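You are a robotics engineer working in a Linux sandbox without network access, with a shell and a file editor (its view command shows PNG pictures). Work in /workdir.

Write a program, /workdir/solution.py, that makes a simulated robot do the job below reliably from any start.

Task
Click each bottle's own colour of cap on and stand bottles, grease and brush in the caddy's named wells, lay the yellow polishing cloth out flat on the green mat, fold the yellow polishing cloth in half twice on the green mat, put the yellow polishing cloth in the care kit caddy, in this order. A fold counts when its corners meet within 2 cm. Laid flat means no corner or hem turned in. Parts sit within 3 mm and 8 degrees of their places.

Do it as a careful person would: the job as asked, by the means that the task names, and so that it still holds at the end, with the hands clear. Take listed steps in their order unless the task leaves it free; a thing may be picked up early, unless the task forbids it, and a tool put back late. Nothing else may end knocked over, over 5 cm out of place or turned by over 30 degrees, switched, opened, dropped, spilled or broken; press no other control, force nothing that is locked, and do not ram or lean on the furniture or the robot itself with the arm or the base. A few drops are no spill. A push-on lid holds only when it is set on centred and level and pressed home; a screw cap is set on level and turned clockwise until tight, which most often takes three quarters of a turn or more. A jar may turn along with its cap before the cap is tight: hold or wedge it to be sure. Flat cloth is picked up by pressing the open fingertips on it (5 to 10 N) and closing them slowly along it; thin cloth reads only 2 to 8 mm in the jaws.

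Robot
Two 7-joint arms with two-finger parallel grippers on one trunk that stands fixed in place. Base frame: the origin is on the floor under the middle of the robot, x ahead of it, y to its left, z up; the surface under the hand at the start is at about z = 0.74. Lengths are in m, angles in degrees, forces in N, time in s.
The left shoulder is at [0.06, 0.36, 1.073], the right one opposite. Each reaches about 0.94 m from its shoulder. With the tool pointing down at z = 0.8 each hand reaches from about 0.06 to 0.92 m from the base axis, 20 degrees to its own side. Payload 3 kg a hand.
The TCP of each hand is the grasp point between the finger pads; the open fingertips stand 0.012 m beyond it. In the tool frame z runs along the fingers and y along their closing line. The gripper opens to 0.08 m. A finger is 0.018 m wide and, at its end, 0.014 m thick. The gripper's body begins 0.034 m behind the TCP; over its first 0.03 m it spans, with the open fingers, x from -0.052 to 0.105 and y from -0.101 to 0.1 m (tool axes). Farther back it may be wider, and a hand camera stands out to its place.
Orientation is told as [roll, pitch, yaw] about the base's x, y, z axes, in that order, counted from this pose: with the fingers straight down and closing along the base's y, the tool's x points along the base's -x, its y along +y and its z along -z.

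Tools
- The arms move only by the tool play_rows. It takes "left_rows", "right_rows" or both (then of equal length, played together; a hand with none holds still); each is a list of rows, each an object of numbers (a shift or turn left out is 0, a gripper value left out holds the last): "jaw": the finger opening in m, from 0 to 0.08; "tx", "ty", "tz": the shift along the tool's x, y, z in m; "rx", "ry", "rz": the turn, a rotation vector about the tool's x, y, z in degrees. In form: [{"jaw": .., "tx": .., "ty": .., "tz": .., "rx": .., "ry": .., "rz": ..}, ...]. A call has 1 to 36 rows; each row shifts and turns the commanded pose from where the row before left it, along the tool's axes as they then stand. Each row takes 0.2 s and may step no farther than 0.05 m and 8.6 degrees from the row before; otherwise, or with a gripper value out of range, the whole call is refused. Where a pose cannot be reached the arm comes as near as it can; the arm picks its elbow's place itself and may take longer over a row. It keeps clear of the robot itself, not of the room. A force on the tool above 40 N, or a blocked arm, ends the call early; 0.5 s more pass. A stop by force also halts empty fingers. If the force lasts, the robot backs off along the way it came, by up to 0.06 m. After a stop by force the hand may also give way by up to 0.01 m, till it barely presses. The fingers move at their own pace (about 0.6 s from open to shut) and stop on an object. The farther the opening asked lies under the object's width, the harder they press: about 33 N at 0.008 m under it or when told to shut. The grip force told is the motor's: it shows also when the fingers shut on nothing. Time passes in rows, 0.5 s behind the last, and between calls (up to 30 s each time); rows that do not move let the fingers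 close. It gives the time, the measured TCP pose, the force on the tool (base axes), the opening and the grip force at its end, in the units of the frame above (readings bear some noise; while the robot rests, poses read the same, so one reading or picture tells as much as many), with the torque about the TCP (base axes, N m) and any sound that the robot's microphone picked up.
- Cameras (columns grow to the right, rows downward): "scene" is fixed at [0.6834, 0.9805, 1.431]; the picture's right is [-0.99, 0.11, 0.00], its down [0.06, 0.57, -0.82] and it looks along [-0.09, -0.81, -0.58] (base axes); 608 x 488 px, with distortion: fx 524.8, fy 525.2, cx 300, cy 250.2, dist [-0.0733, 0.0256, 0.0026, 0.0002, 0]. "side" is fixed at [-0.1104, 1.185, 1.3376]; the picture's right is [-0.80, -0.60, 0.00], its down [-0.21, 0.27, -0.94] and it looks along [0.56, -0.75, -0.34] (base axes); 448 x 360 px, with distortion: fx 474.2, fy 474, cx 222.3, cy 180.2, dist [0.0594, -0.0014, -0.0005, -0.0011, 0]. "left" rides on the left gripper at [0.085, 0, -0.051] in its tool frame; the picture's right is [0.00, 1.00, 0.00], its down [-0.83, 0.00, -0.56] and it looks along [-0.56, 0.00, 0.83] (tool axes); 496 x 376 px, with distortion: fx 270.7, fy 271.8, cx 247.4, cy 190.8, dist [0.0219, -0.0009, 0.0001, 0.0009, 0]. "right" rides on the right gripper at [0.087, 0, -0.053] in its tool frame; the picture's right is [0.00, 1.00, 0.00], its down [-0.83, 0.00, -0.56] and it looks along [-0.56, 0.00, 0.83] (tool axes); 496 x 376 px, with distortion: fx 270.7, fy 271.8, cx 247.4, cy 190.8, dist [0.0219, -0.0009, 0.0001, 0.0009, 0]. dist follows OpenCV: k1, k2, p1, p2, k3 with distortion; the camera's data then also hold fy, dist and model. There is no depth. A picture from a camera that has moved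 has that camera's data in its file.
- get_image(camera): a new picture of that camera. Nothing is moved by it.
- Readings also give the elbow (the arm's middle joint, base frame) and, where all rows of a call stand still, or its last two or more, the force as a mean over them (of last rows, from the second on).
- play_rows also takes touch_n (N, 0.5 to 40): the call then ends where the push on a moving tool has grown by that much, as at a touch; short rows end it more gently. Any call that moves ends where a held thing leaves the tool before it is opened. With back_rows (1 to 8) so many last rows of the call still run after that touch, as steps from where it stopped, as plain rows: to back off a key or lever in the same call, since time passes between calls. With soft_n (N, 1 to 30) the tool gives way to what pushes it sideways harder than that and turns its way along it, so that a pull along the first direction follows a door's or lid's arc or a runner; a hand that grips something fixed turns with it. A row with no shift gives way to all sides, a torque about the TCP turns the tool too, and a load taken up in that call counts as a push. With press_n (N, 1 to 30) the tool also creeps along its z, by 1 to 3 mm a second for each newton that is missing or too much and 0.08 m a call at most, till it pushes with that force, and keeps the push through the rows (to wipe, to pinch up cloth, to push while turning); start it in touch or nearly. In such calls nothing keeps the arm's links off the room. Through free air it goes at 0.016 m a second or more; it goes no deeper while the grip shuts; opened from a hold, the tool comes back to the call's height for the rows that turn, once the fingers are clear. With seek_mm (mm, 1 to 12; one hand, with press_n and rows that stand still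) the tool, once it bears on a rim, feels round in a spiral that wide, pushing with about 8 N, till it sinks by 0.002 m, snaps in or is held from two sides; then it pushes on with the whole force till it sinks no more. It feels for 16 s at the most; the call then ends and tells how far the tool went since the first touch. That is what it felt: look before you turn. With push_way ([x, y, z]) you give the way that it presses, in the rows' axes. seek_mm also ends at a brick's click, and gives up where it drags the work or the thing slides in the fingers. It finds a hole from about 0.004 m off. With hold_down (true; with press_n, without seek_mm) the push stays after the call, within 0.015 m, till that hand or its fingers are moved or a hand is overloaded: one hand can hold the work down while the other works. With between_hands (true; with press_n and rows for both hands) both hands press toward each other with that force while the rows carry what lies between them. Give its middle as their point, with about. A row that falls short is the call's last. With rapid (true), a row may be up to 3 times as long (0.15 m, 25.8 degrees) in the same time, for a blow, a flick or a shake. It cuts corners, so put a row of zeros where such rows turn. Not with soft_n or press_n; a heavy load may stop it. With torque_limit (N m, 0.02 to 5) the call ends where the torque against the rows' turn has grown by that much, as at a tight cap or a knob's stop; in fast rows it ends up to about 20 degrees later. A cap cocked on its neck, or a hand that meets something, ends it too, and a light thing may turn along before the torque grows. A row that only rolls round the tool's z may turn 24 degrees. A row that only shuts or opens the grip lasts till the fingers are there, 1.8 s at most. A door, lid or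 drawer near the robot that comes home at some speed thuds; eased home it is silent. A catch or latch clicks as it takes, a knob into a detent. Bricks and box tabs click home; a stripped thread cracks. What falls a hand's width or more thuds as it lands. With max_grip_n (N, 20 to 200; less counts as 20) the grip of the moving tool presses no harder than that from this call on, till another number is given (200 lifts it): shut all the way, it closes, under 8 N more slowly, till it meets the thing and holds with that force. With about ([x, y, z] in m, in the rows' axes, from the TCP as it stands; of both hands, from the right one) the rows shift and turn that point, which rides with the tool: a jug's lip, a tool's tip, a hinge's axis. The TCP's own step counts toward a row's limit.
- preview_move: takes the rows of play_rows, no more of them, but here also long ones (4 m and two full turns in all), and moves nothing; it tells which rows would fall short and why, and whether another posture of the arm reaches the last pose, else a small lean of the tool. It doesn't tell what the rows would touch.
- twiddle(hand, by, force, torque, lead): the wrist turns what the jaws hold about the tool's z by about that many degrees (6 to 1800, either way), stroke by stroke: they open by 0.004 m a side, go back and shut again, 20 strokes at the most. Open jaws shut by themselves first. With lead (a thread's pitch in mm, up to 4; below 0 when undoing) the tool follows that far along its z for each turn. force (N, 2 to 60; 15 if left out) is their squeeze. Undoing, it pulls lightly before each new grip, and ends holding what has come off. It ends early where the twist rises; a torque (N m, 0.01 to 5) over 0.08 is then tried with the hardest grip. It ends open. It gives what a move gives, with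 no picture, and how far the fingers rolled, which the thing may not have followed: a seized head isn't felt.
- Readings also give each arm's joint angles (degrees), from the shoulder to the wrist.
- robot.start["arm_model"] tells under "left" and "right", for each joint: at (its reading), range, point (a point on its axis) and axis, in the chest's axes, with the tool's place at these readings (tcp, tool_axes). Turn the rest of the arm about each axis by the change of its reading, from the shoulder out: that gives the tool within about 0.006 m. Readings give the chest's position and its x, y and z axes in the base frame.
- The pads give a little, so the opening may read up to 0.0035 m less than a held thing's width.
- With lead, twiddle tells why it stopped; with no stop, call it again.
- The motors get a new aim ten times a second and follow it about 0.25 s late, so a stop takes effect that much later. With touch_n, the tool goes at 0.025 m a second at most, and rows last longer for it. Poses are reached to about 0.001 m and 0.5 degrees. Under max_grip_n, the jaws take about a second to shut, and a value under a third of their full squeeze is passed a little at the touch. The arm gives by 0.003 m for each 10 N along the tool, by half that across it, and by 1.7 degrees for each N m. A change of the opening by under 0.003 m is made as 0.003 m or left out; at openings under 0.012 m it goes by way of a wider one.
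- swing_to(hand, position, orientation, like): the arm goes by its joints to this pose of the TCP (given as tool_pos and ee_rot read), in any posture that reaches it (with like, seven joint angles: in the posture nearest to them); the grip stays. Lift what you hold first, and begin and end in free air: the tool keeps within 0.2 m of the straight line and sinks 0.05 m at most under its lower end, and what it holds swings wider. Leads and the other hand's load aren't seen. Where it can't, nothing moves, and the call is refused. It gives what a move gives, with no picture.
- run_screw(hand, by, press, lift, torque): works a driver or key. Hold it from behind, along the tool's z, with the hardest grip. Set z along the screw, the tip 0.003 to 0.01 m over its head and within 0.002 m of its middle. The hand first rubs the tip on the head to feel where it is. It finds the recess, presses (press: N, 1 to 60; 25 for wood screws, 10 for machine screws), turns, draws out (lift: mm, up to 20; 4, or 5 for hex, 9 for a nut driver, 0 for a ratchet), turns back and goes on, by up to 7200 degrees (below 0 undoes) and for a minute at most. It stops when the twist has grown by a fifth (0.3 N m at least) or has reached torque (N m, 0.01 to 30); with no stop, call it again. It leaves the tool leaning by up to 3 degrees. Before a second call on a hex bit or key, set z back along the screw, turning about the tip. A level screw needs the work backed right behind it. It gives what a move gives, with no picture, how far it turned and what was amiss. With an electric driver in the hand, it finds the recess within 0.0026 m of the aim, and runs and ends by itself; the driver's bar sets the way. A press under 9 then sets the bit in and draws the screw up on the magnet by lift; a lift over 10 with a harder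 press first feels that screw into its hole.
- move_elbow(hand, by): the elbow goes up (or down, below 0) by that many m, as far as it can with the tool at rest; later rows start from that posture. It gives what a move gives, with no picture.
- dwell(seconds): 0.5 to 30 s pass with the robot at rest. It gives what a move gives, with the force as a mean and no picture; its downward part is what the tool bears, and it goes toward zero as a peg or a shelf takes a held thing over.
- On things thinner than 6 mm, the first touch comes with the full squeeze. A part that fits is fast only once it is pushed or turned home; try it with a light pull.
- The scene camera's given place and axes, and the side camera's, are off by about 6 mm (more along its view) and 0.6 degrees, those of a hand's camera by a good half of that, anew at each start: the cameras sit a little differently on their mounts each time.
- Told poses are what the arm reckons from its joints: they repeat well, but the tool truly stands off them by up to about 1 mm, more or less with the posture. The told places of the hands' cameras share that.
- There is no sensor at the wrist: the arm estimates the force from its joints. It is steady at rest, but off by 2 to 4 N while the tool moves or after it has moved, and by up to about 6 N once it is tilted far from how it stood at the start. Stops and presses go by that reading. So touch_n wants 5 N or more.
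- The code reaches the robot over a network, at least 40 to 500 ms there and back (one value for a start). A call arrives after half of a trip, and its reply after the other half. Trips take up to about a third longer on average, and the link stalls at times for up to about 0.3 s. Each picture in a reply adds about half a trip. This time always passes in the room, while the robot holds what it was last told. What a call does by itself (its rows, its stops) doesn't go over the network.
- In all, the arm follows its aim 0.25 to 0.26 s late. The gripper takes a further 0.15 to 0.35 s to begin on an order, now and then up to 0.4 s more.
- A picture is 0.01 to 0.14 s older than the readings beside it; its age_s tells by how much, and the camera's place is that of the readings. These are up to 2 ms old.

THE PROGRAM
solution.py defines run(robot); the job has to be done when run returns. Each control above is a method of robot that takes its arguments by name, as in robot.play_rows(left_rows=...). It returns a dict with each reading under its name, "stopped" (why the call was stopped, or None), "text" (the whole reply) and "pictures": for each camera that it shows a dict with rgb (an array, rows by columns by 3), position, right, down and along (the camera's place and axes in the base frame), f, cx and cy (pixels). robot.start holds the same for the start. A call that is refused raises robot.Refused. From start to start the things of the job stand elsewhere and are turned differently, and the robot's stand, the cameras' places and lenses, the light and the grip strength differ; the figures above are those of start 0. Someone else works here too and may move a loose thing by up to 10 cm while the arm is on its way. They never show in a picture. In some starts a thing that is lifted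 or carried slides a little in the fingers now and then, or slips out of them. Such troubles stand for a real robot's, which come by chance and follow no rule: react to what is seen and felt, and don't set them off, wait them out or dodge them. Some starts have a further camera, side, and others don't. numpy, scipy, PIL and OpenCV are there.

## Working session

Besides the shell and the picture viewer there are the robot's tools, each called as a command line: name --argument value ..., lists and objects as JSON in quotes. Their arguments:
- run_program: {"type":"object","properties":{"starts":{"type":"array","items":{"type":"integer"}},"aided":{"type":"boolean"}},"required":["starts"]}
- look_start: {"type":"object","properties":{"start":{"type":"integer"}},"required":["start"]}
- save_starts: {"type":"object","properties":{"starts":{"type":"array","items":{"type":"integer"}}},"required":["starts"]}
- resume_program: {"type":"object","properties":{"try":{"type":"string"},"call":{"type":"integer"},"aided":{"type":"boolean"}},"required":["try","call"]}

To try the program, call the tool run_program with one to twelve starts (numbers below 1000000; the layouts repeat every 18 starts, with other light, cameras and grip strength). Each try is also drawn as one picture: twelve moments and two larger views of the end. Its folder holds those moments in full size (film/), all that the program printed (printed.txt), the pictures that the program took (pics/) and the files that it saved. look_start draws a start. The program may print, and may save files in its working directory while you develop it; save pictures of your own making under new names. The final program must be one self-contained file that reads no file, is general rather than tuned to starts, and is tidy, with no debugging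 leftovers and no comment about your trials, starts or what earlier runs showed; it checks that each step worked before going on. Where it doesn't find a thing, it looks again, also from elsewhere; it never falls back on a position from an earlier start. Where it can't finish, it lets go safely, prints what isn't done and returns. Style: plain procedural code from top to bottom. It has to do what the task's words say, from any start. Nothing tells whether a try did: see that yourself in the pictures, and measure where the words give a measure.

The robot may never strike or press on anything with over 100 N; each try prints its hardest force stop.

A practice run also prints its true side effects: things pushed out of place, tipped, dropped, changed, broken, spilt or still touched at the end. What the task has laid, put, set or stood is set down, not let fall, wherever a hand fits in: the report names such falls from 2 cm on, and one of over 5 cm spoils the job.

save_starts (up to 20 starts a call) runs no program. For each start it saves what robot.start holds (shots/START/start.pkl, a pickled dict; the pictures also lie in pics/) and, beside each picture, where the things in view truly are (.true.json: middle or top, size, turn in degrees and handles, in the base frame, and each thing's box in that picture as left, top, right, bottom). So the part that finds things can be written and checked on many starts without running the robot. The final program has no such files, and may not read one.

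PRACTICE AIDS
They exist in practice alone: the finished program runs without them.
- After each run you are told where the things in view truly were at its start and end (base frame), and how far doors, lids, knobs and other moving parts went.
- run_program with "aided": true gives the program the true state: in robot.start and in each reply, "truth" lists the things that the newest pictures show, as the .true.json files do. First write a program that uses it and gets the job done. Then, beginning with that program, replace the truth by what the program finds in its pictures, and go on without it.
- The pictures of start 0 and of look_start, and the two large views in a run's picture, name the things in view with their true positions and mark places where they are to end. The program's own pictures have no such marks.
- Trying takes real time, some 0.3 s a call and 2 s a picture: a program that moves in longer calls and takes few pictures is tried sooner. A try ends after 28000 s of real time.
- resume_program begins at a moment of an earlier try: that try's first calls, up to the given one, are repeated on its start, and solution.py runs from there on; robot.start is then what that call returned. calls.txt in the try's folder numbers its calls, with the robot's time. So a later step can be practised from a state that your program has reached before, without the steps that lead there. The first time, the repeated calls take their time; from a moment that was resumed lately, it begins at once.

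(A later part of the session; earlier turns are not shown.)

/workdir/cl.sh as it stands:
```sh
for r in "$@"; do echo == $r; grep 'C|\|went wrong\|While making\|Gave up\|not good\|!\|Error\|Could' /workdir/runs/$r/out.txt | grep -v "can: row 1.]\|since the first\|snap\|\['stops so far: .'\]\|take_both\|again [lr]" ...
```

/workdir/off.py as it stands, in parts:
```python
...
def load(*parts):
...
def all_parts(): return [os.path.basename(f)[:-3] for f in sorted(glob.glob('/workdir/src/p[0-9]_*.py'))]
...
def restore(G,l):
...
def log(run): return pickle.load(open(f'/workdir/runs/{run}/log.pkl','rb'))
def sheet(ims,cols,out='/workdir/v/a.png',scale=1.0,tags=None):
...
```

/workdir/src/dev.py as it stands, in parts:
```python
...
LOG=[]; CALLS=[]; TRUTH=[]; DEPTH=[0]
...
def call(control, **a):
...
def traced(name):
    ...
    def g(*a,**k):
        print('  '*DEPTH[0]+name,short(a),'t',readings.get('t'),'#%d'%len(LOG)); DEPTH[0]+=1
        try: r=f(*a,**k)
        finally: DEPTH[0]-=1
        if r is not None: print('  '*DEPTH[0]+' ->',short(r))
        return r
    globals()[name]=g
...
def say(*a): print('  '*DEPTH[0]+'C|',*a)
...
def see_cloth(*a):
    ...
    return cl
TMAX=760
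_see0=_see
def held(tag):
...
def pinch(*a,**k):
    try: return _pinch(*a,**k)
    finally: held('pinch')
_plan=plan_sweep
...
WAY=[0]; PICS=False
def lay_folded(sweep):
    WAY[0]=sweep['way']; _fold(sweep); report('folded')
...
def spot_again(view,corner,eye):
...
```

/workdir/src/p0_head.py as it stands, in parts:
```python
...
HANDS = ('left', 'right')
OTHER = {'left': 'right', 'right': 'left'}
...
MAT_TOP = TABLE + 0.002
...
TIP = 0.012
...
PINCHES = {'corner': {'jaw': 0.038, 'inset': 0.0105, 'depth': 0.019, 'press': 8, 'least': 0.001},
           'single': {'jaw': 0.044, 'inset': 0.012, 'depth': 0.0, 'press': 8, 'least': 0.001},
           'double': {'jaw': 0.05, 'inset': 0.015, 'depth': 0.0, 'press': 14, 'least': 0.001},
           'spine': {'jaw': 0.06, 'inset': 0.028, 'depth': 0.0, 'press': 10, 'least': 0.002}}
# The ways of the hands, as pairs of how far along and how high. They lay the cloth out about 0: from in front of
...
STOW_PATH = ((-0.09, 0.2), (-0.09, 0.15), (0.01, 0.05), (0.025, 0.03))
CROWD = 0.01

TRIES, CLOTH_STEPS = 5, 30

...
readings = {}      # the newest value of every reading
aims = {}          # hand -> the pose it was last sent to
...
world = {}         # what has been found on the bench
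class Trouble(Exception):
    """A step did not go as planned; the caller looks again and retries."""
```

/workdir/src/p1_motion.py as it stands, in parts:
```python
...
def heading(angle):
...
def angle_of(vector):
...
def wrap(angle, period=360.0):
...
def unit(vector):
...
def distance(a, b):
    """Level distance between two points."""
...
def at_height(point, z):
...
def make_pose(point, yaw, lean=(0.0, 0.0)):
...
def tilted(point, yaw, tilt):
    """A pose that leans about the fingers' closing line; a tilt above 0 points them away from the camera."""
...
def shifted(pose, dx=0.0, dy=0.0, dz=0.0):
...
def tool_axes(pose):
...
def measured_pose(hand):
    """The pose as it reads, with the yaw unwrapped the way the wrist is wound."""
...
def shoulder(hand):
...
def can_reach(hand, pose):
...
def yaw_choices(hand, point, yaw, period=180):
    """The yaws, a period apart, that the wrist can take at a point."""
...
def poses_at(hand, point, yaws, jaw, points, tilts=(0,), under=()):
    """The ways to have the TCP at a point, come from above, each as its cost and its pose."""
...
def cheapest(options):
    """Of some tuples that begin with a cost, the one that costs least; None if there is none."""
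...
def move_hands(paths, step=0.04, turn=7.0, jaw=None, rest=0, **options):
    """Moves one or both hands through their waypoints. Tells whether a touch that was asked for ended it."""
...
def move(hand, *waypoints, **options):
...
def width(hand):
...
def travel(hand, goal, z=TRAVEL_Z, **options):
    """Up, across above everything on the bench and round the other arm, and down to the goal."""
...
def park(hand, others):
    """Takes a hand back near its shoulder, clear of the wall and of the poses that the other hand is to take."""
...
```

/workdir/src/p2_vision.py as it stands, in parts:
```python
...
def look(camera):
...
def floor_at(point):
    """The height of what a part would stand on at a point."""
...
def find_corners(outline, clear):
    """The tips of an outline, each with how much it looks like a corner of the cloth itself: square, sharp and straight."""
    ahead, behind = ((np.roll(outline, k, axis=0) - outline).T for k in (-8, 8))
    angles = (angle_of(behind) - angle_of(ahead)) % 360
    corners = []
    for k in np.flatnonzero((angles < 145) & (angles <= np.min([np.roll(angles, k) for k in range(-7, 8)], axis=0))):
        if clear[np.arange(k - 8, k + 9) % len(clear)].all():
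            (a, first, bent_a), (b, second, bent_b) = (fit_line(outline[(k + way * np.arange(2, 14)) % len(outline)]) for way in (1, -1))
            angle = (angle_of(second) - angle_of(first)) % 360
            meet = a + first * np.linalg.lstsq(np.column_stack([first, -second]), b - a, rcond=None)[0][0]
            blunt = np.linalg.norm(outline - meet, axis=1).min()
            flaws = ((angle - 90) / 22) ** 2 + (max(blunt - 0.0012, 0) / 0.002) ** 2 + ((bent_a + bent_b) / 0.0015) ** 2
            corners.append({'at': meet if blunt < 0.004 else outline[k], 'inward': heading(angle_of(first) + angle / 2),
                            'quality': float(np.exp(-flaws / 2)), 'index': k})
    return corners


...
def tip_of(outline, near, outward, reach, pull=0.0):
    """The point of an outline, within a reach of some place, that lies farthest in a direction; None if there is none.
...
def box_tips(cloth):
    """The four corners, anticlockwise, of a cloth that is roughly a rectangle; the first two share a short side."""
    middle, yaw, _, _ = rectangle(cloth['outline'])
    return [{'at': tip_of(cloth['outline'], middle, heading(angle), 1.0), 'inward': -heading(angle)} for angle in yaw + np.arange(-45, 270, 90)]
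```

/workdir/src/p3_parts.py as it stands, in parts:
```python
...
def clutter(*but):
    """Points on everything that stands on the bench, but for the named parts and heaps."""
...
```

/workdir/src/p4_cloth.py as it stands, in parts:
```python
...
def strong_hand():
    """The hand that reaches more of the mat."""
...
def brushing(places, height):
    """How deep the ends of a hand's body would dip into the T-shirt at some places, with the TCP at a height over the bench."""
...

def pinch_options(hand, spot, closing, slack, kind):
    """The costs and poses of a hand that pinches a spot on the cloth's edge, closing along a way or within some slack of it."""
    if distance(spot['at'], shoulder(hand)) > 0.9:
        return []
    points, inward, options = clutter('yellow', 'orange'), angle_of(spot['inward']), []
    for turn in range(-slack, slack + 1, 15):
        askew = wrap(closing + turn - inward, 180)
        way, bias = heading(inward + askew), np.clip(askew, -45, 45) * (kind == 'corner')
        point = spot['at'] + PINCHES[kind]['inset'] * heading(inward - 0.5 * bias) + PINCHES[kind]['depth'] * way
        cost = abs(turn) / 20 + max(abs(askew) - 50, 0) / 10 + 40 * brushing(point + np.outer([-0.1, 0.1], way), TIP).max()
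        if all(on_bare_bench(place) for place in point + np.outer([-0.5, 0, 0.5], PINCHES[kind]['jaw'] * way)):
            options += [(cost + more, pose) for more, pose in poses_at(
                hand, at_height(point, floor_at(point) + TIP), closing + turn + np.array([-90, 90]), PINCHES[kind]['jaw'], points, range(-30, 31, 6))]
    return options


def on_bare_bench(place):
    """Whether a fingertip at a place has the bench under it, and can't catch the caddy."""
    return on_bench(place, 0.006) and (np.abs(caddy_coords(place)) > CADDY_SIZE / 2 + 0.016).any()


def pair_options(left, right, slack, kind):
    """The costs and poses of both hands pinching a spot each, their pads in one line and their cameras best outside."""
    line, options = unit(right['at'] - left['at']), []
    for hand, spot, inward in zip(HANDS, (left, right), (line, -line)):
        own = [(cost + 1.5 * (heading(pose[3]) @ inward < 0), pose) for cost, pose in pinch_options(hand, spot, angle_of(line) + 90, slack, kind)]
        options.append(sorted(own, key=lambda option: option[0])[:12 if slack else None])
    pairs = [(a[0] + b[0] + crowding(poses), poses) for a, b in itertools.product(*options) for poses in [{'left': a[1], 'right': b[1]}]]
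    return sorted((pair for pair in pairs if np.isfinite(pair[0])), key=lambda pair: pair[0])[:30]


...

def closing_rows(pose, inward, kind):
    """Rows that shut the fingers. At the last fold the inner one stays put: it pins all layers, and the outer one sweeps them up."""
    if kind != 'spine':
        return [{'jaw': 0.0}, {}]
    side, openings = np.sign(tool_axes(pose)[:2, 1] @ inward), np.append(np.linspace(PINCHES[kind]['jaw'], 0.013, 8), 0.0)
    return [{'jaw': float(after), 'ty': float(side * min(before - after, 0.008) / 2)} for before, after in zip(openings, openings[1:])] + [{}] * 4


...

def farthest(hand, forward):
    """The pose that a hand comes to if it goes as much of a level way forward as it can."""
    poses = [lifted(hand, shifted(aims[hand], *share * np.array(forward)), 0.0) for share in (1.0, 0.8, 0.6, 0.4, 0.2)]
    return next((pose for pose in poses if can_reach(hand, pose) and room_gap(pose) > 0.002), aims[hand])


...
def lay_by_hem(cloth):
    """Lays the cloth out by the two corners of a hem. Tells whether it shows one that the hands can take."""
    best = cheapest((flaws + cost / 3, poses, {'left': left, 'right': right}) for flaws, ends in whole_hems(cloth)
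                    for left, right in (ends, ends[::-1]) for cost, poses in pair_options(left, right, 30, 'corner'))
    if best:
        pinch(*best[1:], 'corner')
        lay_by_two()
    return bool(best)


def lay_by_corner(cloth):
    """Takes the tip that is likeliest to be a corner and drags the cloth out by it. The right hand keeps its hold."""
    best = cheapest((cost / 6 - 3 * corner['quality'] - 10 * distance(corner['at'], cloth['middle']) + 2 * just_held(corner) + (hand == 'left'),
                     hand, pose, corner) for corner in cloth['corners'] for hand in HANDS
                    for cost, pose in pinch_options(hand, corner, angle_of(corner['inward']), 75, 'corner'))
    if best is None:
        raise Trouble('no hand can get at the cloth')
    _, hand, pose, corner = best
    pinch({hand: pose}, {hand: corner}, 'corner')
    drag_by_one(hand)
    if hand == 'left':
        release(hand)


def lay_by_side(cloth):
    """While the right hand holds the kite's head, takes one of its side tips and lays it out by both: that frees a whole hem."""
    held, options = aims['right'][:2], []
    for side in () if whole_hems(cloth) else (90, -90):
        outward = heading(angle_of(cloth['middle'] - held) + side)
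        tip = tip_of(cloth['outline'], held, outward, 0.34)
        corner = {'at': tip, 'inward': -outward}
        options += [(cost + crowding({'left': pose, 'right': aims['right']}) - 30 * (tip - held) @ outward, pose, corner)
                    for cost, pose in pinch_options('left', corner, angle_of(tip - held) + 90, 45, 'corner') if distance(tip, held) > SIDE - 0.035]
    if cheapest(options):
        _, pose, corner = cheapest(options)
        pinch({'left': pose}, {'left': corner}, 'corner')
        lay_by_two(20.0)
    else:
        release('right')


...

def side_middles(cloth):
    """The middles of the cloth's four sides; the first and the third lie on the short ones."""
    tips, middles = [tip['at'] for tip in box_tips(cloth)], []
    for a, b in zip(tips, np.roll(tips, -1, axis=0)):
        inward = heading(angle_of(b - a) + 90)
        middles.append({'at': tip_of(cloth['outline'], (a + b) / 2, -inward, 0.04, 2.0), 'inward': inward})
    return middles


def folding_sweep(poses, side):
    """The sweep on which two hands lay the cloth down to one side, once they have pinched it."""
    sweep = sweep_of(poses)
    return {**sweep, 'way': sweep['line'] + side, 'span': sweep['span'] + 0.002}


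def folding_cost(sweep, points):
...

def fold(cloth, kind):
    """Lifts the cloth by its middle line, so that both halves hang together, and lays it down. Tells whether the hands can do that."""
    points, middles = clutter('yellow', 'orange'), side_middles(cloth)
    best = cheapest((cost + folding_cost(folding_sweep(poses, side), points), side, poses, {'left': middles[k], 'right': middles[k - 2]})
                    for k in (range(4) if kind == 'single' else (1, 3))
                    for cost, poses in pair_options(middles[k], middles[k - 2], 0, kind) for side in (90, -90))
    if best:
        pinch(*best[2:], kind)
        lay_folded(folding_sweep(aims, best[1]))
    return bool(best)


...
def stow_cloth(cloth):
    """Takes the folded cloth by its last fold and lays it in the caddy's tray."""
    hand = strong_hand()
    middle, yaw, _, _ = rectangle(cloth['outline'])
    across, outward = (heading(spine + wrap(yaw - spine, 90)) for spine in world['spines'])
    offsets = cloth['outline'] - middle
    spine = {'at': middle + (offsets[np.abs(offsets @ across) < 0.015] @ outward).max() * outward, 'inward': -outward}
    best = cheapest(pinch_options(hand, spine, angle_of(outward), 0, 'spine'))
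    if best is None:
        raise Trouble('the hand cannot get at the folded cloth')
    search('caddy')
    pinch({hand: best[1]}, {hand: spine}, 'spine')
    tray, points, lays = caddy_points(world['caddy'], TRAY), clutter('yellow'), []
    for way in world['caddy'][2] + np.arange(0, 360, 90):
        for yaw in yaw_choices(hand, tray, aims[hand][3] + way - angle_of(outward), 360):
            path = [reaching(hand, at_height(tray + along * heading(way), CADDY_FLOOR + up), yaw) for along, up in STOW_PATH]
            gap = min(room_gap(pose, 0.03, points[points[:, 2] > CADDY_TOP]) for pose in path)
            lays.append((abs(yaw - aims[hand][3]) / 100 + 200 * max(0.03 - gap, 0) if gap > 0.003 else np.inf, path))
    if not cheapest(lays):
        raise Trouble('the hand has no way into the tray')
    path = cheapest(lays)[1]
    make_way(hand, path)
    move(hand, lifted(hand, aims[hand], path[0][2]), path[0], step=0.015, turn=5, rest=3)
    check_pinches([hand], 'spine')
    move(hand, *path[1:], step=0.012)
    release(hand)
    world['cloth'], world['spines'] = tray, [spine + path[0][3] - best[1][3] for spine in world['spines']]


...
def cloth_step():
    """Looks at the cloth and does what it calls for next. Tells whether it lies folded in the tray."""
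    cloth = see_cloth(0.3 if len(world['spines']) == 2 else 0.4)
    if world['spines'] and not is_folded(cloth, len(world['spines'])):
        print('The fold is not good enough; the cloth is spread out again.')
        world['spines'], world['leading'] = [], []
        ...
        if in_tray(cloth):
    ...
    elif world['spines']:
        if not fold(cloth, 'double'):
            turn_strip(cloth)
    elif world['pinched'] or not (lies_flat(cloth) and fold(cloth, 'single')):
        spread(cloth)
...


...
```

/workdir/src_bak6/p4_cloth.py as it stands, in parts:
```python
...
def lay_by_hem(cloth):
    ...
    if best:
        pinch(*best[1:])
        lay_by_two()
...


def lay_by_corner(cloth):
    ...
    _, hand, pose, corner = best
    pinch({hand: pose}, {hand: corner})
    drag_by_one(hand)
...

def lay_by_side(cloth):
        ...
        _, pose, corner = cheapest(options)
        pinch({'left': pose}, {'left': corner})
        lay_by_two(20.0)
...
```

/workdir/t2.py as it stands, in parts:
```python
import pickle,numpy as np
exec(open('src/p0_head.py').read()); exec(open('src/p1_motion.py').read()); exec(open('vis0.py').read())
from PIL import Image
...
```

View /workdir/v/a.png

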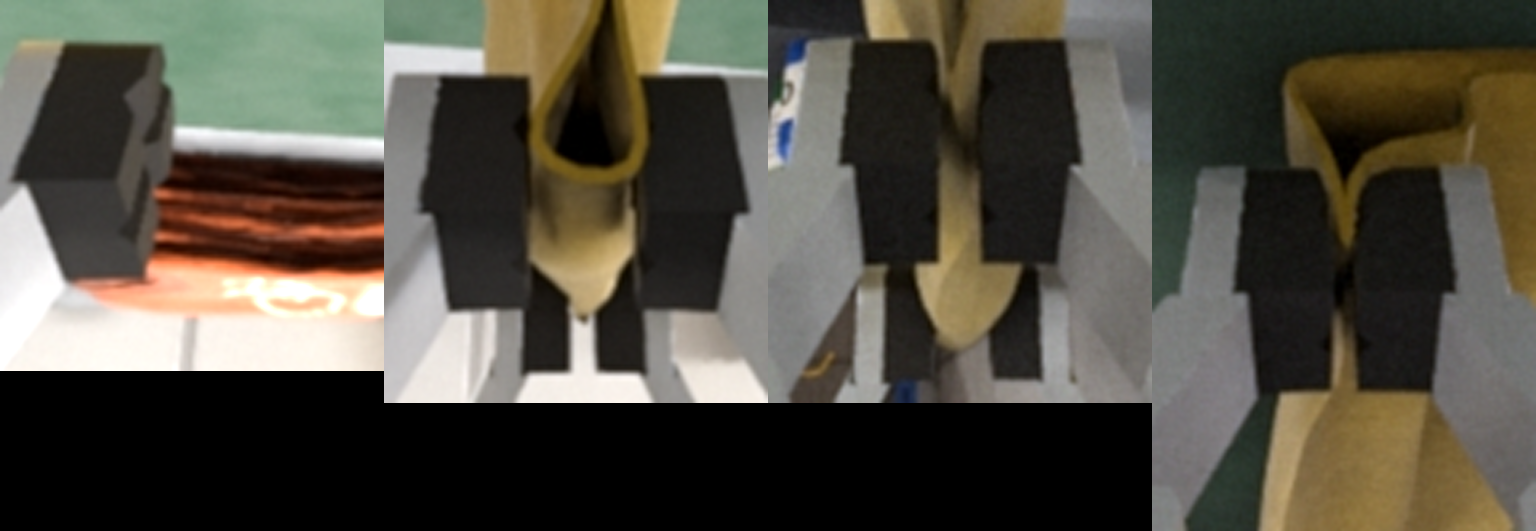

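```bash
cd /workdir; python3 - <<'E'
p='src/p0_head.py'; s=open(p).read()
s=s.replace("""           'double': {'jaw': 0.05, 'inset': 0.015, 'depth': 0.0, 'press': 14, 'least': 0.001},
""","""           'double': {'jaw': 0.044, 'inset': 0.014, 'depth': 0.0, 'press': 8, 'least': 0.001},
           'rim': {'jaw': 0.044, 'inset': 0.0025, 'depth': 0.0, 'press': 8, 'least': 0.001, 'lean': 22},
""").replace("CROWD = 0.01\n","CROWD = 0.01\nOFF_MIDDLE = {'single': 0.008, 'double': 0.0}\n")
open(p,'w').write(s)
p='src/p4_cloth.py'; s=open(p).read()
def sub(a,b,new):
    global s
    i=s.index(a); j=s.index(b,i); s=s[:i]+new+s[j:]
def rep(a,b):
    global s
    assert a in s,a; s=s.replace(a,b)
sub("def pinch_options","def on_bare_bench",'''def pinch_options(hand, spot, closing, slack):
    """The costs and poses of a hand that pinches a spot on the cloth's edge, closing along a way or within some slack of it."""
    if distance(spot['at'], shoulder(hand)) > 0.9:
        return []
    points, inward, how, options = clutter('yellow', 'orange'), angle_of(spot['inward']), PINCHES[spot['kind']], []
    for turn in range(-slack, slack + 1, 15):
        askew = wrap(closing + turn - inward, 180)
        way, bias = heading(inward + askew), np.clip(askew, -45, 45) * (spot['kind'] == 'corner')
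        point = spot['at'] + how['inset'] * heading(inward - 0.5 * bias) + how['depth'] * way
        cost = abs(turn) / 20 + max(abs(askew) - 50, 0) / 10 + 40 * brushing(point + np.outer([-0.1, 0.1], way), TIP).max()
        if all(on_bare_bench(place) for place in point + np.outer([-0.5, 0, 0.5], how['jaw'] * way)):
            options += [(cost + more, pose) for more, pose in poses_at(
                hand, at_height(point, floor_at(point) + TIP), closing + turn + np.array([-90, 90]), how['jaw'], points, range(-30, 31, 6))
                        if pose[4:] @ spot['inward'] > how.get('lean', -90)]
    return options


''')
rep("def pair_options(left, right, slack, kind)","def pair_options(left, right, slack)")
rep("angle_of(line) + 90, slack, kind)","angle_of(line) + 90, slack)")
sub("def closing_rows","def farthest",'''def closing_rows(pose, spot):
    """Rows that shut the fingers. At the last fold the inner one stays put: it pins all layers, and the outer one sweeps them up."""
    if spot['kind'] != 'spine':
        return [{'jaw': 0.0}, {}]
    side, openings = np.sign(tool_axes(pose)[:2, 1] @ spot['inward']), np.append(np.linspace(PINCHES['spine']['jaw'], 0.013, 8), 0.0)
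    return [{'jaw': float(after), 'ty': float(side * min(before - after, 0.008) / 2)} for before, after in zip(openings, openings[1:])] + [{}] * 4


def pinch(poses, spots):
    """Brings one or both hands over their spots, looks again where those lie, presses on them and shuts the fingers."""
    starts = {}
    for hand in sorted(poses, key=lambda hand: hand == strong_hand()):
        pose, spot, how = poses[hand], spots[hand], PINCHES[spots[hand]['kind']]
        above = shifted(pose, dz=0.1)
        aside = shifted(above, *0.07 * unit((pose - aims[OTHER[hand]])[:2]))
        travel(hand, aside if world['pinched'] and can_reach(hand, aside) else above, jaw=how['jaw'])
        world['pinched'].add(hand)
        move(hand, above)
        shift = spot_again(look(hand), spot, world['eye']) - spot['at']
        pose = shifted(pose, *(shift if spot['kind'] == 'corner' else shift @ spot['inward'] * spot['inward']))
        starts[hand] = shifted(pose, *-0.012 * tool_axes(pose)[:, 2])
    move_hands({hand: [shifted(pose, dz=0.03)] for hand, pose in starts.items()}, step=0.015)
    move_hands({hand: [pose] for hand, pose in starts.items()}, step=0.005, touch_n=12)
    rows = {hand + '_rows': [{}] * 7 + closing_rows(poses[hand], spots[hand]) for hand in poses}
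    stopped = call('play_rows', **rows, press_n=how['press'], max_grip_n=20)['stopped']
    aims.update({hand: measured_pose(hand) for hand in poses})
    if stopped:
        raise Trouble(stopped)
    check_pinches(poses)
    move_hands({hand: [shifted(aims[hand], dz=0.04)] for hand in poses}, step=0.02, rest=1)
    check_pinches(poses, how['least'])


def check_pinches(hands=HANDS, least=0.001):
    if any(width(hand) < least for hand in hands):
        raise Trouble('the fingers do not hold the cloth')


''')
rep("30, 'corner'))","30))"); rep("pinch(*best[1:], 'corner')","pinch(*best[1:])"); rep("75, 'corner'))","75))"); rep("{hand: corner}, 'corner')","{hand: corner})")
rep("45, 'corner')","45)"); rep("{'left': corner}, 'corner')","{'left': corner})"); rep("0, 'spine'))","0))"); rep("{hand: spine}, 'spine')","{hand: spine})")
rep("check_pinches([hand], 'spine')","check_pinches([hand], PINCHES['spine']['least'])")
rep("{'at': tip, 'inward': -outward}","{'kind': 'corner', 'at': tip, 'inward': -outward}"); rep("spine = {'at'","spine = {'kind': 'spine', 'at'")
sub("def side_middles","def folding_sweep",'''def fold_lines(cloth):
    """The ways to fold the cloth: each as the spots for the left and the right hand, and to which side they lay it down.

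    The first fold runs a little off the middle, so that its lower half shows a rim by which to lift both halves.
    """
    tips, kind = [tip['at'] for tip in box_tips(cloth)], 'double' if world['spines'] else 'single'
    for first, side in itertools.product((1, 3) if world['spines'] else range(4), (90, -90)):
        spots = {}
        for hand, k, sign in zip(HANDS, (first, first - 2), (1, -1)):
            inward = heading(angle_of(tips[(k + 1) % 4] - tips[k]) + 90)
            middle = (tips[(k + 1) % 4] + tips[k]) / 2 - OFF_MIDDLE[kind] * heading(angle_of(sign * inward) + side)
            spots[hand] = {'kind': 'rim' if world['spines'] and inward @ heading(world['spines'][0]) > 0 else kind,
                           'at': tip_of(cloth['outline'], middle, -inward, 0.04, 2.0), 'inward': inward}
        yield spots, side


''')
sub("def fold(cloth","def lay_folded",'''def fold(cloth):
    """Lifts the cloth by its middle line, so that both halves hang together, and lays it down. Tells whether the hands can do that."""
    points = clutter('yellow', 'orange')
    best = cheapest((cost + folding_cost(folding_sweep(poses, side), points), side, poses, spots)
                    for spots, side in fold_lines(cloth) for cost, poses in pair_options(spots['left'], spots['right'], 0))
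    if best:
        pinch(*best[2:])
        lay_folded(folding_sweep(aims, best[1]))
    return bool(best)


''')
rep("fold(cloth, 'double')","fold(cloth)"); rep("fold(cloth, 'single')","fold(cloth)")
open(p,'w').write(s)
p='src/p2_vision.py'; s=open(p).read()
rep("corners.append({'at': meet if","corners.append({'kind': 'corner', 'at': meet if")
rep("return [{'at': tip_of(cloth['outline'], middle, heading(angle), 1.0), 'inward': -heading(angle)} for angle in yaw + np.arange(-45, 270, 90)]",
"return [{'kind': 'corner', 'at': tip_of(cloth['outline'], middle, heading(angle), 1.0), 'inward': -heading(angle)}\n            for angle in yaw + np.arange(-45, 270, 90)]")
open(p,'w').write(s)
E
bash build.sh src/dev.py; python3 t22.py ABCDE 2>&1 | grep -A12 fold1 | cut -c1-170 | grep -v "stow\|time\|^--\|laid\|^==" ; python3 mkres.py 054_start19 53 'globals()["PICS"]=True
for i in range(3): cloth_step()
see_cloth(0.3)'
```

```text
  fold1 True
     pinch ['l(0.045,-0.009,0.796 y-180 l0)', 'r(-0.206,-0.007,0.797 y-0 l6)']
     fold base [-0.081 -0.008] way -270 line -180 span 0.252 L[0.04011297 0.        ] R[180.04011297   5.99999853] gap 0.036 l(0.046,0.056,0.900 y-180 l0) r(-0.211,0.058,
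  turn
     plan base [-0.122  0.012] way -80 line -170 span 0.110 L[ 0. 18.] R[180.  18.] gap 0.039 lean [18, 18] 1.7s
     l(-0.122,0.012,0.814 y-170 l0)
  fold2
     plan base [-0.122  0.012] way -80 line -170 span 0.110 L[ 0. 18.] R[180.  18.] gap 0.039 lean [18, 18] 1.6s
The fold is not good enough; the cloth is spread out again.
     pinch ['r(-0.179,0.052,0.797 y55 l12)']
     l(-0.183,0.623,1.100 y15 l0)
  fold1 True
     pinch ['l(0.045,-0.007,0.797 y-180 l6)', 'r(-0.206,-0.007,0.797 y-0 l6)']
     fold base [-0.08  -0.007] way -270 line -180 span 0.252 L[2.84217094e-14 6.00000000e+00] R[180.   6.] gap 0.033 l(0.051,0.058,0.900 y-180 l6) r(-0.212,0.058,0.900 y-
  turn
     plan base [-0.122  0.012] way -260 line -170 span 0.110 L[ 0. 18.] R[180.  18.] gap 0.033 lean [18, 18] 1.6s
     l(-0.122,0.012,0.814 y-170 l0)
  fold2
     plan base [-0.122  0.012] way -260 line -170 span 0.110 L[ 0. 18.] R[180.  18.] gap 0.033 lean [18, 18] 1.7s
The fold is not good enough; the cloth is spread out again.
     pinch ['r(-0.166,-0.043,0.797 y-20 l12)']
     l(-0.106,0.543,1.100 y15 l0)
  fold1 True
     pinch ['l(0.045,-0.007,0.796 y-180 l0)', 'r(-0.206,-0.007,0.798 y0 l18)']
     fold base [-0.081 -0.007] way -270 line -180 span 0.253 L[2.84217094e-14 0.00000000e+00] R[180.  18.] gap 0.050 l(0.046,0.058,0.900 y-180 l0) r(-0.222,0.058,0.900 y0
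  turn
     plan base [-0.146 -0.018] way -270 line -180 span 0.110 L[ 0. 18.] R[180.   0.] gap 0.012 lean [18, 18] 1.4s
     l(-0.146,-0.018,0.814 y-0 l0)
  fold2
     pinch ['l(-0.078,-0.018,0.798 y-180 l24)', 'r(-0.203,-0.018,0.798 y0 l18)']
     fold base [-0.14  -0.018] way -270 line -180 span 0.127 L[5.68434189e-14 2.40000000e+01] R[180.  18.] gap 0.036 l(-0.056,0.047,0.900 y-180 l24) r(-0.219,0.047,0.900 
     pinch ['l(-0.140,0.029,0.796 y0 l0)']
     l(-0.418,0.077,0.900 y0 l0)
  fold1 True
     pinch ['l(0.045,-0.009,0.797 y-180 l6)', 'r(-0.206,-0.007,0.797 y-0 l6)']
     fold base [-0.08  -0.008] way -270 line -180 span 0.252 L[0.04007949 5.99999853] R[180.04007949   5.99999853] gap 0.039 l(0.051,0.056,0.900 y-180 l6) r(-0.211,0.058,
  turn
     plan base [-0.122  0.012] way -80 line -170 span 0.110 L[ 0. 18.] R[180.  18.] gap 0.032 lean [18, 18] 1.6s
     l(-0.122,0.012,0.814 y-170 l0)
  fold2
     plan base [-0.122  0.012] way -80 line -170 span 0.110 L[ 0. 18.] R[180.  18.] gap 0.032 lean [18, 18] 1.6s
The fold is not good enough; the cloth is spread out again.
     pinch ['r(-0.179,0.052,0.797 y55 l12)']
     l(-0.106,0.593,1.100 y15 l0)
  fold1 True
     pinch ['l(-0.081,0.143,0.796 y-90 l0)', 'r(-0.083,-0.107,0.796 y90 l0)']
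     fold base [-0.082  0.018] way -0 line -90 span 0.252 L[0.04014652 0.        ] R[180.04014652   0.        ] gap 0.102 l(-0.020,0.146,0.900 y-90 l5) r(-0.018,-0.109,0.
  turn
     plan base [-0.074  0.09 ] way -0 line -90 span 0.110 L[ 0. 18.] R[180.   6.] gap 0.035 lean [18, 6] 1.4s
     r(-0.074,0.090,0.814 y90 l0)
  fold2
     pinch ['l(-0.074,0.146,0.796 y-90 l0)', 'r(-0.074,0.022,0.798 y90 l24)']
     fold base [-0.074  0.084] way 0 line -90 span 0.126 L[0. 0.] R[180.  24.] gap 0.051 l(-0.014,0.150,0.900 y-90 l7) r(-0.009,0.000,0.900 y90 l24)
     pinch ['r(-0.027,0.084,0.796 y90 l0)']
     r(-0.418,0.076,0.900 y180 l0)
['223 435.8 s get_image'] 435.7
```

resume_program --try "054_start19" --call 223 --aided true

```text
start 19: the program ran to its end; ended at 535 s after 60 calls; force stops 0; side effects: none; picture: runs/056_start19/film.png
truly, at the start (base frame, m): oil bottle middle [0.608, 0.11, 0.784], turned -133.0 degrees; wash bottle middle [0.654, 0.0, 0.789], turned 94.0 degrees; grease tub middle [0.544, 0.149, 0.759], turned -122.0 degrees; chain brush middle [0.477, 0.229, 0.758], turned -60.0 degrees; bottle cap middle [0.408, 0.288, 0.75], turned -146.0 degrees; bottle cap middle [0.438, 0.323, 0.75], turned 42.0 degrees; yellow polishing cloth middle [0.632, -0.114, 0.755], its own corners [[0.617, -0.138, 0.741], [0.556, -0.068, 0.741], [0.617, -0.172, 0.759], [0.7, -0.228, 0.741]], 28% lying open; green mat top [0.709, 0.38, 0.742], turned 135.0 degrees; care kit caddy top [0.377, 0.121, 0.744], turned -135.0 degrees; care kit caddy middle [0.408, 0.09, 0.751], turned -135.0 degrees; orange t-shirt middle [0.799, 0.089, 0.762], its own corners (two of the hem, then the upper outer ends) [[0.818, 0.141, 0.743], [0.8, 0.082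, 0.742], [0.732, 0.11, 0.741], [0.911, 0.039, 0.741]], the middle of its top edge [0.792, 0.032, 0.742], 22% lying open
truly, at the end (base frame, m): oil bottle middle [0.523, 0.07, 0.788], turned -131.0 degrees; wash bottle middle [0.493, 0.04, 0.793], turned 109.0 degrees; grease tub middle [0.461, 0.006, 0.763], turned -164.0 degrees; chain brush middle [0.429, -0.026, 0.762], turned -134.0 degrees; bottle cap middle [0.523, 0.07, 0.826], turned -171.0 degrees; bottle cap middle [0.493, 0.04, 0.836], turned 56.0 degrees; yellow polishing cloth middle [0.615, 0.305, 0.745], its own corners [[0.701, 0.171, 0.744], [0.677, 0.172, 0.749], [0.47, 0.349, 0.743], [0.465, 0.317, 0.743]], 52% lying open; green mat top [0.709, 0.38, 0.742], turned 135.0 degrees; care kit caddy top [0.377, 0.121, 0.744], turned -135.0 degrees; orange t-shirt middle [0.799, 0.089, 0.762], its own corners (two of the hem, then the upper outer ends) [[0.818, 0.141, 0.743], [0.8, 0.082, 0.742], [0.732, 0.11, 0.741], [0.911, 0.039, 0.741]], the middle of its top edge [0.792, 0.032, 0.742], 22% lying open; care kit caddy middle [0.408, 0.09, 0.751], turned -135.0 degrees
```

```bash
cd /workdir; r=$(ls runs | tail -1); W=200 bash cl.sh $r
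```

```text
== 056_start19
see #2 t442 open 1.00 area 1.06 282x280 sides [272 274 278 273] off [3, 1, 1, 3] z [5 4 1 8] FLAT
pinch #5 l w2.6  r w2.6 
hang #8 w [2.6, 2.6] [[-5, -148, -134], [-7, -133, -138], [0, 141, -120], [0, 128, -151]]
down #11 w [2.6, 2.6] [[-103, -146, -23], [-115, -126, -18], [-84, 144, -23], [-112, 131, -24]]
folded #12 [[0, 0, 2], [-12, 19, 8], [20, 290, 1], [-9, 276, 1]] gaps [24, 290, 276, 272, 257, 31]
see #13 t494 open 0.52 area 0.55 292x147 gaps [24, 290, 276, 272, 257, 31]
turn_strip
sweep span 0.110 base [-0.12  0.01] way -260 line -170 L[ 0 18] R[180  18] gap 0.033
see #14 t514 open 0.52 area 0.55 294x148 gaps [24, 291, 278, 273, 258, 31]
turn_strip
sweep span 0.110 base [-0.12  0.01] way -260 line -170 L[ 0 18] R[180  18] gap 0.033
see #17 t535 open 0.52 area 0.55 293x148 gaps [25, 292, 278, 272, 257, 32]
```

```bash
cd /workdir; sed -i "s/OFF_MIDDLE = {'single': 0.008/OFF_MIDDLE = {'single': 0.0/" src/p0_head.py; cat > src/exp5.py <<'E'

def hem_trials(trials):
    cloth=see_cloth(0.4)
    spots=next(fold_lines(cloth))[0]; hand=[h for h in HANDS if spots[h]['kind']=='rim'][0]; spot=spots[hand]
    inw=spot['inward']; along=heading(angle_of(inw)+90); hand='right' if inw@heading(world['mat_yaw'])>0 else 'left'
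    yaw=yaw_choices(hand,spot['at'],angle_of(inw),360)[0]
    park(OTHER[hand],[make_pose(at_height(spot['at'],0.8),yaw)])
    for k,(off,inset,jaw,press,tilt,slow,grip) in enumerate(trials):
        pose=tilted(at_height(spot['at']+off/1000*along+inset/1000*inw,MAT_TOP+TIP+1e-4*tilt),yaw,tilt)
        start=shifted(pose,*-0.012*tool_axes(pose)[:,2])
        travel(hand,shifted(start,dz=0.02),jaw=jaw/1000); move(hand,start,step=0.01)
        rows=[{'jaw':0.0},{}] if not slow else [{'jaw':float(j)} for j in np.linspace(jaw/1000,0.013,slow+1)[1:]]+[{'jaw':0.0},{}]
        t0=readings['t']
        r=call('play_rows',**{hand+'_rows':[{}]*7+rows},press_n=press,max_grip_n=grip); aims[hand]=measured_pose(hand); p=aims[hand].copy(); w0=width(hand); t1=readings['t']
        look(hand)
        move(hand,shifted(p,dz=0.035),step=0.02,rest=1); look(hand)
        say('trial',k,(off,inset,jaw,press,tilt,slow,grip),'#%d'%(len(LOG)-1),'w %.1f %.1f z %.1f t %.1f'%(1000*w0,1000*width(hand),1000*(p[2]-MAT_TOP),t1-t0),r['stopped'])
        move(hand,shifted(p,dz=0.002),step=0.02)
        call('play_rows',**{hand+'_rows':[{},{},{'jaw':jaw/1000+0.004},{}]},press_n=5); aims[hand]=measured_pose(hand)
        move(hand,shifted(p,dz=0.03),step=0.02)
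    see_cloth(0.4)
E
cat > t42.py <<'E'
# zoomed jaw views: t42.py RUN
from off import *
import sys
G=load(*all_parts()); globals().update(G)
run=[r for r in os.listdir('runs') if r.startswith(sys.argv[1])][-1]; L=log(run); ims=[];tags=[]
for k,l in enumerate(L):
    if sys.argv[2] in l['by'] and 'see_cloth' not in l['by'] and l['cam']!='scene':
        v=restore(G,l); ims.append(np.clip(v['rgb'][170:330,167:327]*1.5,0,255)); tags.append(k)
sheet(ims,8,tags=tags,scale=1.25)
E
python3 mkres.py 055_start19 13 'hem_trials([(0,15,44,8,18,0,20),(0,15,44,8,0,0,20),(-30,15,60,10,18,0,20),(30,15,44,20,18,0,20),(-60,15,44,8,18,8,20),(60,15,30,8,18,0,20),(0,15,60,5,18,0,20),(-30,15,44,14,18,0,200),(30,8,44,14,18,0,20),(-60,15,76,10,18,0,20),(60,15,44,28,18,0,20),(0,15,50,14,18,0,20)])' src/exp5.py
```

```text
['266 513.1 s get_image'] 513.0
```

resume_program --try "055_start19" --call 266 --aided true

```text
start 19: the program ran to its end; ended at 537 s after 16 calls; force stops 0; side effects: none; picture: runs/057_start19/film.png
truly, at the start (base frame, m): oil bottle middle [0.608, 0.11, 0.784], turned -133.0 degrees; wash bottle middle [0.654, 0.0, 0.789], turned 94.0 degrees; grease tub middle [0.544, 0.149, 0.759], turned -122.0 degrees; chain brush middle [0.477, 0.229, 0.758], turned -60.0 degrees; bottle cap middle [0.408, 0.288, 0.75], turned -146.0 degrees; bottle cap middle [0.438, 0.323, 0.75], turned 42.0 degrees; yellow polishing cloth middle [0.632, -0.114, 0.755], its own corners [[0.617, -0.138, 0.741], [0.556, -0.068, 0.741], [0.617, -0.172, 0.759], [0.7, -0.228, 0.741]], 28% lying open; green mat top [0.709, 0.38, 0.742], turned 135.0 degrees; care kit caddy top [0.377, 0.121, 0.744], turned -135.0 degrees; care kit caddy middle [0.408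, 0.09, 0.751], turned -135.0 degrees; orange t-shirt middle [0.799, 0.089, 0.762], its own corners (two of the hem, then the upper outer ends) [[0.818, 0.141, 0.743], [0.8, 0.082, 0.742], [0.732, 0.11, 0.741], [0.911, 0.039, 0.741]], the middle of its top edge [0.792, 0.032, 0.742], 22% lying open
truly, at the end (base frame, m): oil bottle middle [0.523, 0.07, 0.788], turned -131.0 degrees; wash bottle middle [0.493, 0.04, 0.793], turned 109.0 degrees; grease tub middle [0.461, 0.006, 0.763], turned -164.0 degrees; chain brush middle [0.429, -0.026, 0.762], turned -134.0 degrees; bottle cap middle [0.523, 0.07, 0.826], turned -171.0 degrees; bottle cap middle [0.493, 0.04, 0.836], turned 56.0 degrees; yellow polishing cloth middle [0.616, 0.306, 0.745], its own corners [[0.697, 0.176, 0.743], [0.69, 0.174, 0.75], [0.467, 0.326, 0.744], [0.468, 0.333, 0.743]], 51% lying open; green mat top [0.709, 0.38, 0.742], turned 135.0 degrees; care kit caddy top [0.377, 0.121, 0.744], turned -135.0 degrees; care kit caddy middle [0.408, 0.09, 0.751], turned -135.0 degrees; orange t-shirt middle [0.799, 0.089, 0.762], its own corners (two of the hem, then the upper outer ends) [[0.818, 0.141, 0.743], [0.8, 0.082, 0.742], [0.732, 0.11, 0.741], [0.911, 0.039, 0.741]], the middle of its top edge [0.792, 0.032, 0.742], 22% lying open
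                                               ~~~~^^^^^^^^^^^^^^^^^^^^^^
  File "solution.py", line 344, in move
    return move_hands({hand: waypoints}, **options)
  File "solution.py", line 335, in move_hands
    raise Trouble(stopped or 'an arm fell short')
<run_path>.Trouble: an arm fell short
```

```bash
cd /workdir; r=$(ls runs | tail -1); W=200 bash cl.sh $r; python3 t42.py ${r:0:3} hem_trials
```

```text
== 057_start19
see #0 t515 open 0.51 area 0.54 286x143 gaps [10, 274, 277, 271, 275, 7]
trial 0 (0, 15, 44, 8, 18, 0, 20) #2 w 7.0 5.2 z 16.9 t 4.5 None
! 536.6 ['right hand out of reach, approached as far as the arm can: row 1 (row 1: the arm is stretched; short by 0.004 m and 0.0 degrees)']
```

View /workdir/v/a.png

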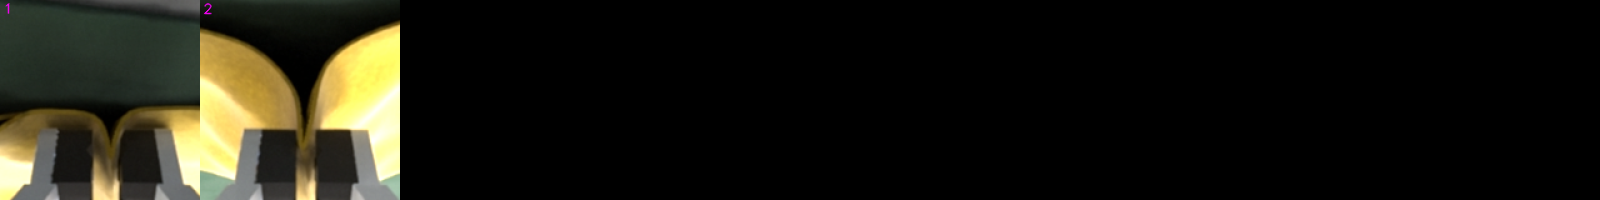

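```bash
cd /workdir; python3 mkres.py 055_start19 13 'hem_trials([(0,15,44,8,18,0,20),(-30,15,60,10,18,0,20),(30,15,44,20,18,0,20),(-60,15,44,8,18,8,20),(60,15,30,8,18,0,20),(0,15,60,5,18,0,20),(-30,15,44,14,18,0,200),(30,8,44,8,18,0,20),(-60,15,76,10,18,0,20),(60,15,44,5,18,0,20),(0,15,50,14,18,0,20),(7,15,44,8,18,0,20),(-22,15,44,8,18,0,20),(37,15,44,8,18,0,200),(-45,20,44,8,18,0,20),(0,15,36,8,18,0,20)])' src/exp5.py
```

```text
['266 513.1 s get_image'] 513.0
```

resume_program --try "055_start19" --call 266 --aided true

```text
start 19: the program ran to its end; ended at 755 s after 156 calls; force stops 1, the hardest at 40 N; side effects: none; picture: runs/058_start19/film.png
truly, at the start (base frame, m): oil bottle middle [0.608, 0.11, 0.784], turned -133.0 degrees; wash bottle middle [0.654, 0.0, 0.789], turned 94.0 degrees; grease tub middle [0.544, 0.149, 0.759], turned -122.0 degrees; chain brush middle [0.477, 0.229, 0.758], turned -60.0 degrees; bottle cap middle [0.408, 0.288, 0.75], turned -146.0 degrees; bottle cap middle [0.438, 0.323, 0.75], turned 42.0 degrees; yellow polishing cloth middle [0.632, -0.114, 0.755], its own corners [[0.617, -0.138, 0.741], [0.556, -0.068, 0.741], [0.617, -0.172, 0.759], [0.7, -0.228, 0.741]], 28% lying open; green mat top [0.709, 0.38, 0.742], turned 135.0 degrees; care kit caddy top [0.377, 0.121, 0.744], turned -135.0 degrees; care kit caddy middle [0.408, 0.09, 0.751], turned -135.0 degrees; orange t-shirt middle [0.799, 0.089, 0.762], its own corners (two of the hem, then the upper outer ends) [[0.818, 0.141, 0.743], [0.8, 0.082, 0.742], [0.732, 0.11, 0.741], [0.911, 0.039, 0.741]], the middle of its top edge [0.792, 0.032, 0.742], 22% lying open
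truly, at the end (base frame, m): oil bottle middle [0.523, 0.07, 0.788], turned -131.0 degrees; wash bottle middle [0.493, 0.04, 0.793], turned 109.0 degrees; grease tub middle [0.461, 0.006, 0.763], turned -164.0 degrees; chain brush middle [0.429, -0.026, 0.762], turned -134.0 degrees; bottle cap middle [0.523, 0.07, 0.826], turned -171.0 degrees; bottle cap middle [0.493, 0.04, 0.836], turned 56.0 degrees; yellow polishing cloth middle [0.635, 0.305, 0.747], its own corners [[0.719, 0.181, 0.745], [0.676, 0.183, 0.743], [0.502, 0.292, 0.743], [0.493, 0.327, 0.743]], 49% lying open; green mat top [0.709, 0.38, 0.742], turned 135.0 degrees; care kit caddy top [0.377, 0.121, 0.744], turned -135.0 degrees; orange t-shirt middle [0.799, 0.089, 0.762], its own corners (two of the hem, then the upper outer ends) [[0.818, 0.141, 0.743], [0.8, 0.082, 0.742], [0.732, 0.11, 0.741], [0.911, 0.039, 0.741]], the middle of its top edge [0.792, 0.032, 0.742], 22% lying open; care kit caddy middle [0.408, 0.09, 0.751], turned -135.0 degrees
```

```bash
cd /workdir; r=$(ls runs | tail -1); W=200 bash cl.sh $r; sed -i 's/\[170:330,167:327\]/[150:330,157:337]/; s/scale=1.25/scale=1.1/' t42.py; python3 t42.py ${r:0:3} hem_trials
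```

```text
== 058_start19
see #0 t515 open 0.51 area 0.54 286x143 gaps [10, 274, 277, 271, 275, 7]
trial 0 (0, 15, 44, 8, 18, 0, 20) #2 w 7.4 4.8 z 16.7 t 4.5 None
trial 1 (-30, 15, 60, 10, 18, 0, 20) #4 w 5.6 5.6 z 16.0 t 6.3 None
trial 2 (30, 15, 44, 20, 18, 0, 20) #6 w 10.4 10.4 z 16.0 t 4.1 None
trial 3 (-60, 15, 44, 8, 18, 8, 20) #8 w 3.7 3.7 z 16.4 t 5.1 None
trial 4 (60, 15, 30, 8, 18, 0, 20) #10 w 2.6 2.6 z 16.2 t 3.9 None
trial 5 (0, 15, 60, 5, 18, 0, 20) #12 w 4.4 4.4 z 15.8 t 5.8 None
trial 6 (-30, 15, 44, 14, 18, 0, 200) #14 w 7.0 3.0 z 15.8 t 7.2 None
trial 7 (30, 8, 44, 8, 18, 0, 20) #16 w 3.0 2.6 z 15.6 t 3.7 None
trial 8 (-60, 15, 76, 10, 18, 0, 20) #18 w 3.0 3.0 z 15.5 t 6.3 None
trial 9 (60, 15, 44, 5, 18, 0, 20) #20 w 3.3 3.3 z 15.6 t 3.9 None
trial 10 (0, 15, 50, 14, 18, 0, 20) #22 w 3.3 3.0 z 14.9 t 4.5 None
trial 11 (7, 15, 44, 8, 18, 0, 20) #24 w 2.2 2.2 z 14.6 t 4.3 None
! 700.0 ['stopped in row 7 (right hand): the force on the tool passed its limit at 40 N (the readings are from after the stop); the commanded pose is now the me']
trial 12 (-22, 15, 44, 8, 18, 0, 20) #26 w 44.4 44.4 z 14.2 t 1.9 stopped in row 7 (right hand): the force on the tool passed its limit at 40 N (the readings are from after the stop); the commanded po
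trial 13 (37, 15, 44, 8, 18, 0, 200) #28 w 2.2 2.2 z 15.6 t 7.2 None
trial 14 (-45, 20, 44, 8, 18, 0, 20) #30 w 2.6 2.6 z 15.5 t 4.5 None
trial 15 (0, 15, 36, 8, 18, 0, 20) #32 w 2.2 2.2 z 14.2 t 4.5 None
see #33 t755 open 0.49 area 0.52 285x158 gaps [43, 244, 269, 205, 233, 36]
```

View /workdir/v/a.png

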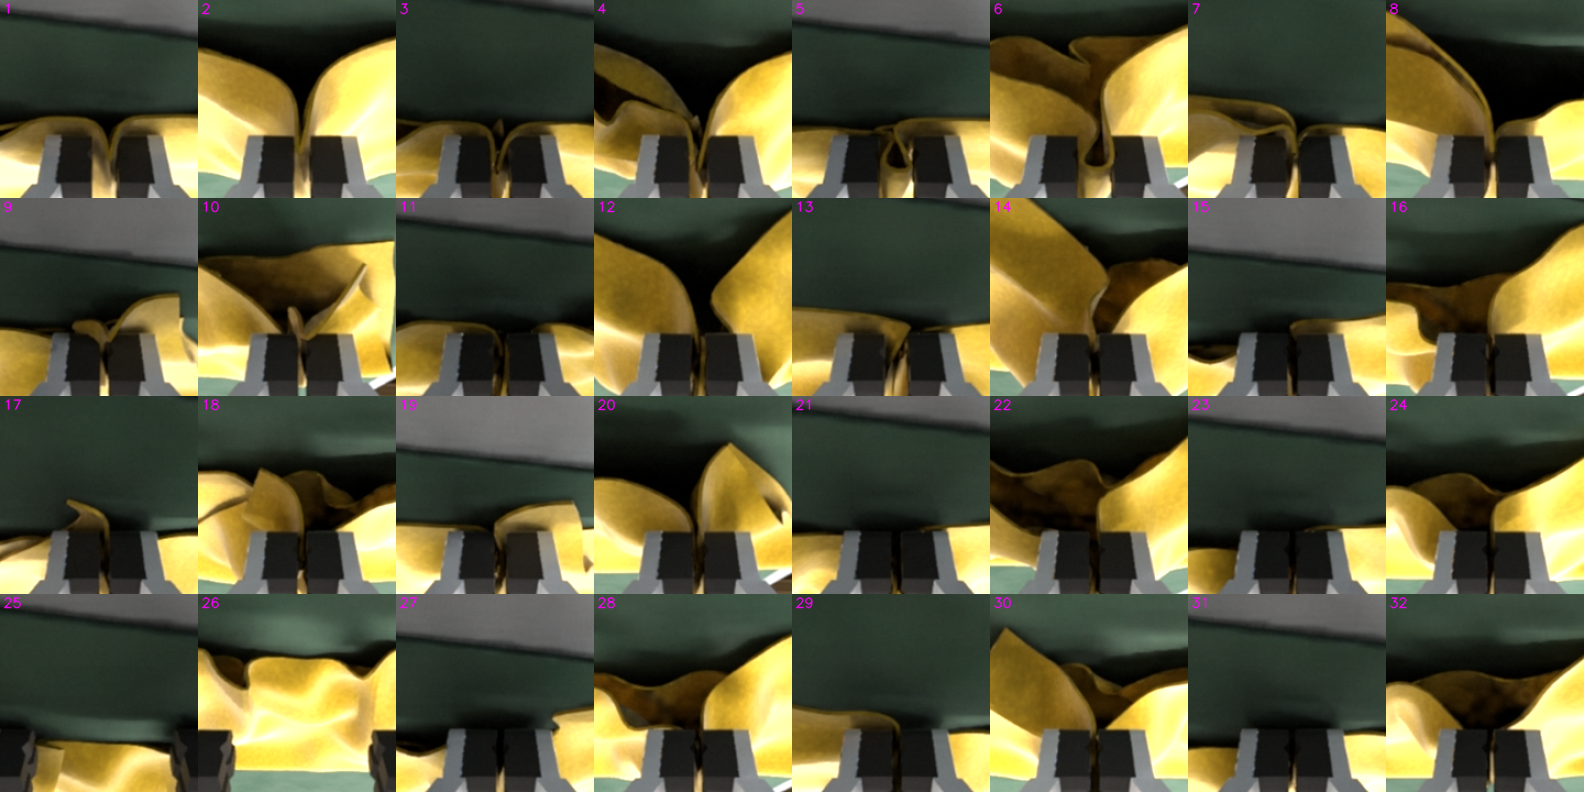

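```bash
cd /workdir; python3 - <<'E'
p='src/p0_head.py'; s=open(p).read()
s=s.replace("""'double': {'jaw': 0.044, 'inset': 0.014, 'depth': 0.0, 'press': 8,""","""'double': {'jaw': 0.05, 'inset': 0.016, 'depth': 0.0, 'press': 6,""")
s=s.replace("""{'jaw': 0.044, 'inset': 0.0025, 'depth': 0.0, 'press': 8, 'least': 0.001, 'lean': 22}""","""{'jaw': 0.05, 'inset': 0.016, 'depth': 0.0, 'press': 6, 'least': 0.001}""")
open(p,'w').write(s)
p='src/dev.py'; s=open(p).read()
s=s.replace("""    finally: held('pinch')""","""    finally:
        if PICS: [look(h) for h in a[0]]
        held('pinch')""").replace("TMAX=760","TMAX=2000")
open(p,'w').write(s)
E
python3 mkres.py 055_start19 13 'globals()["PICS"]=True
for i in range(2): cloth_step()
report("end")
see_cloth(0.3)'
```

```text
['266 513.1 s get_image'] 513.0
```

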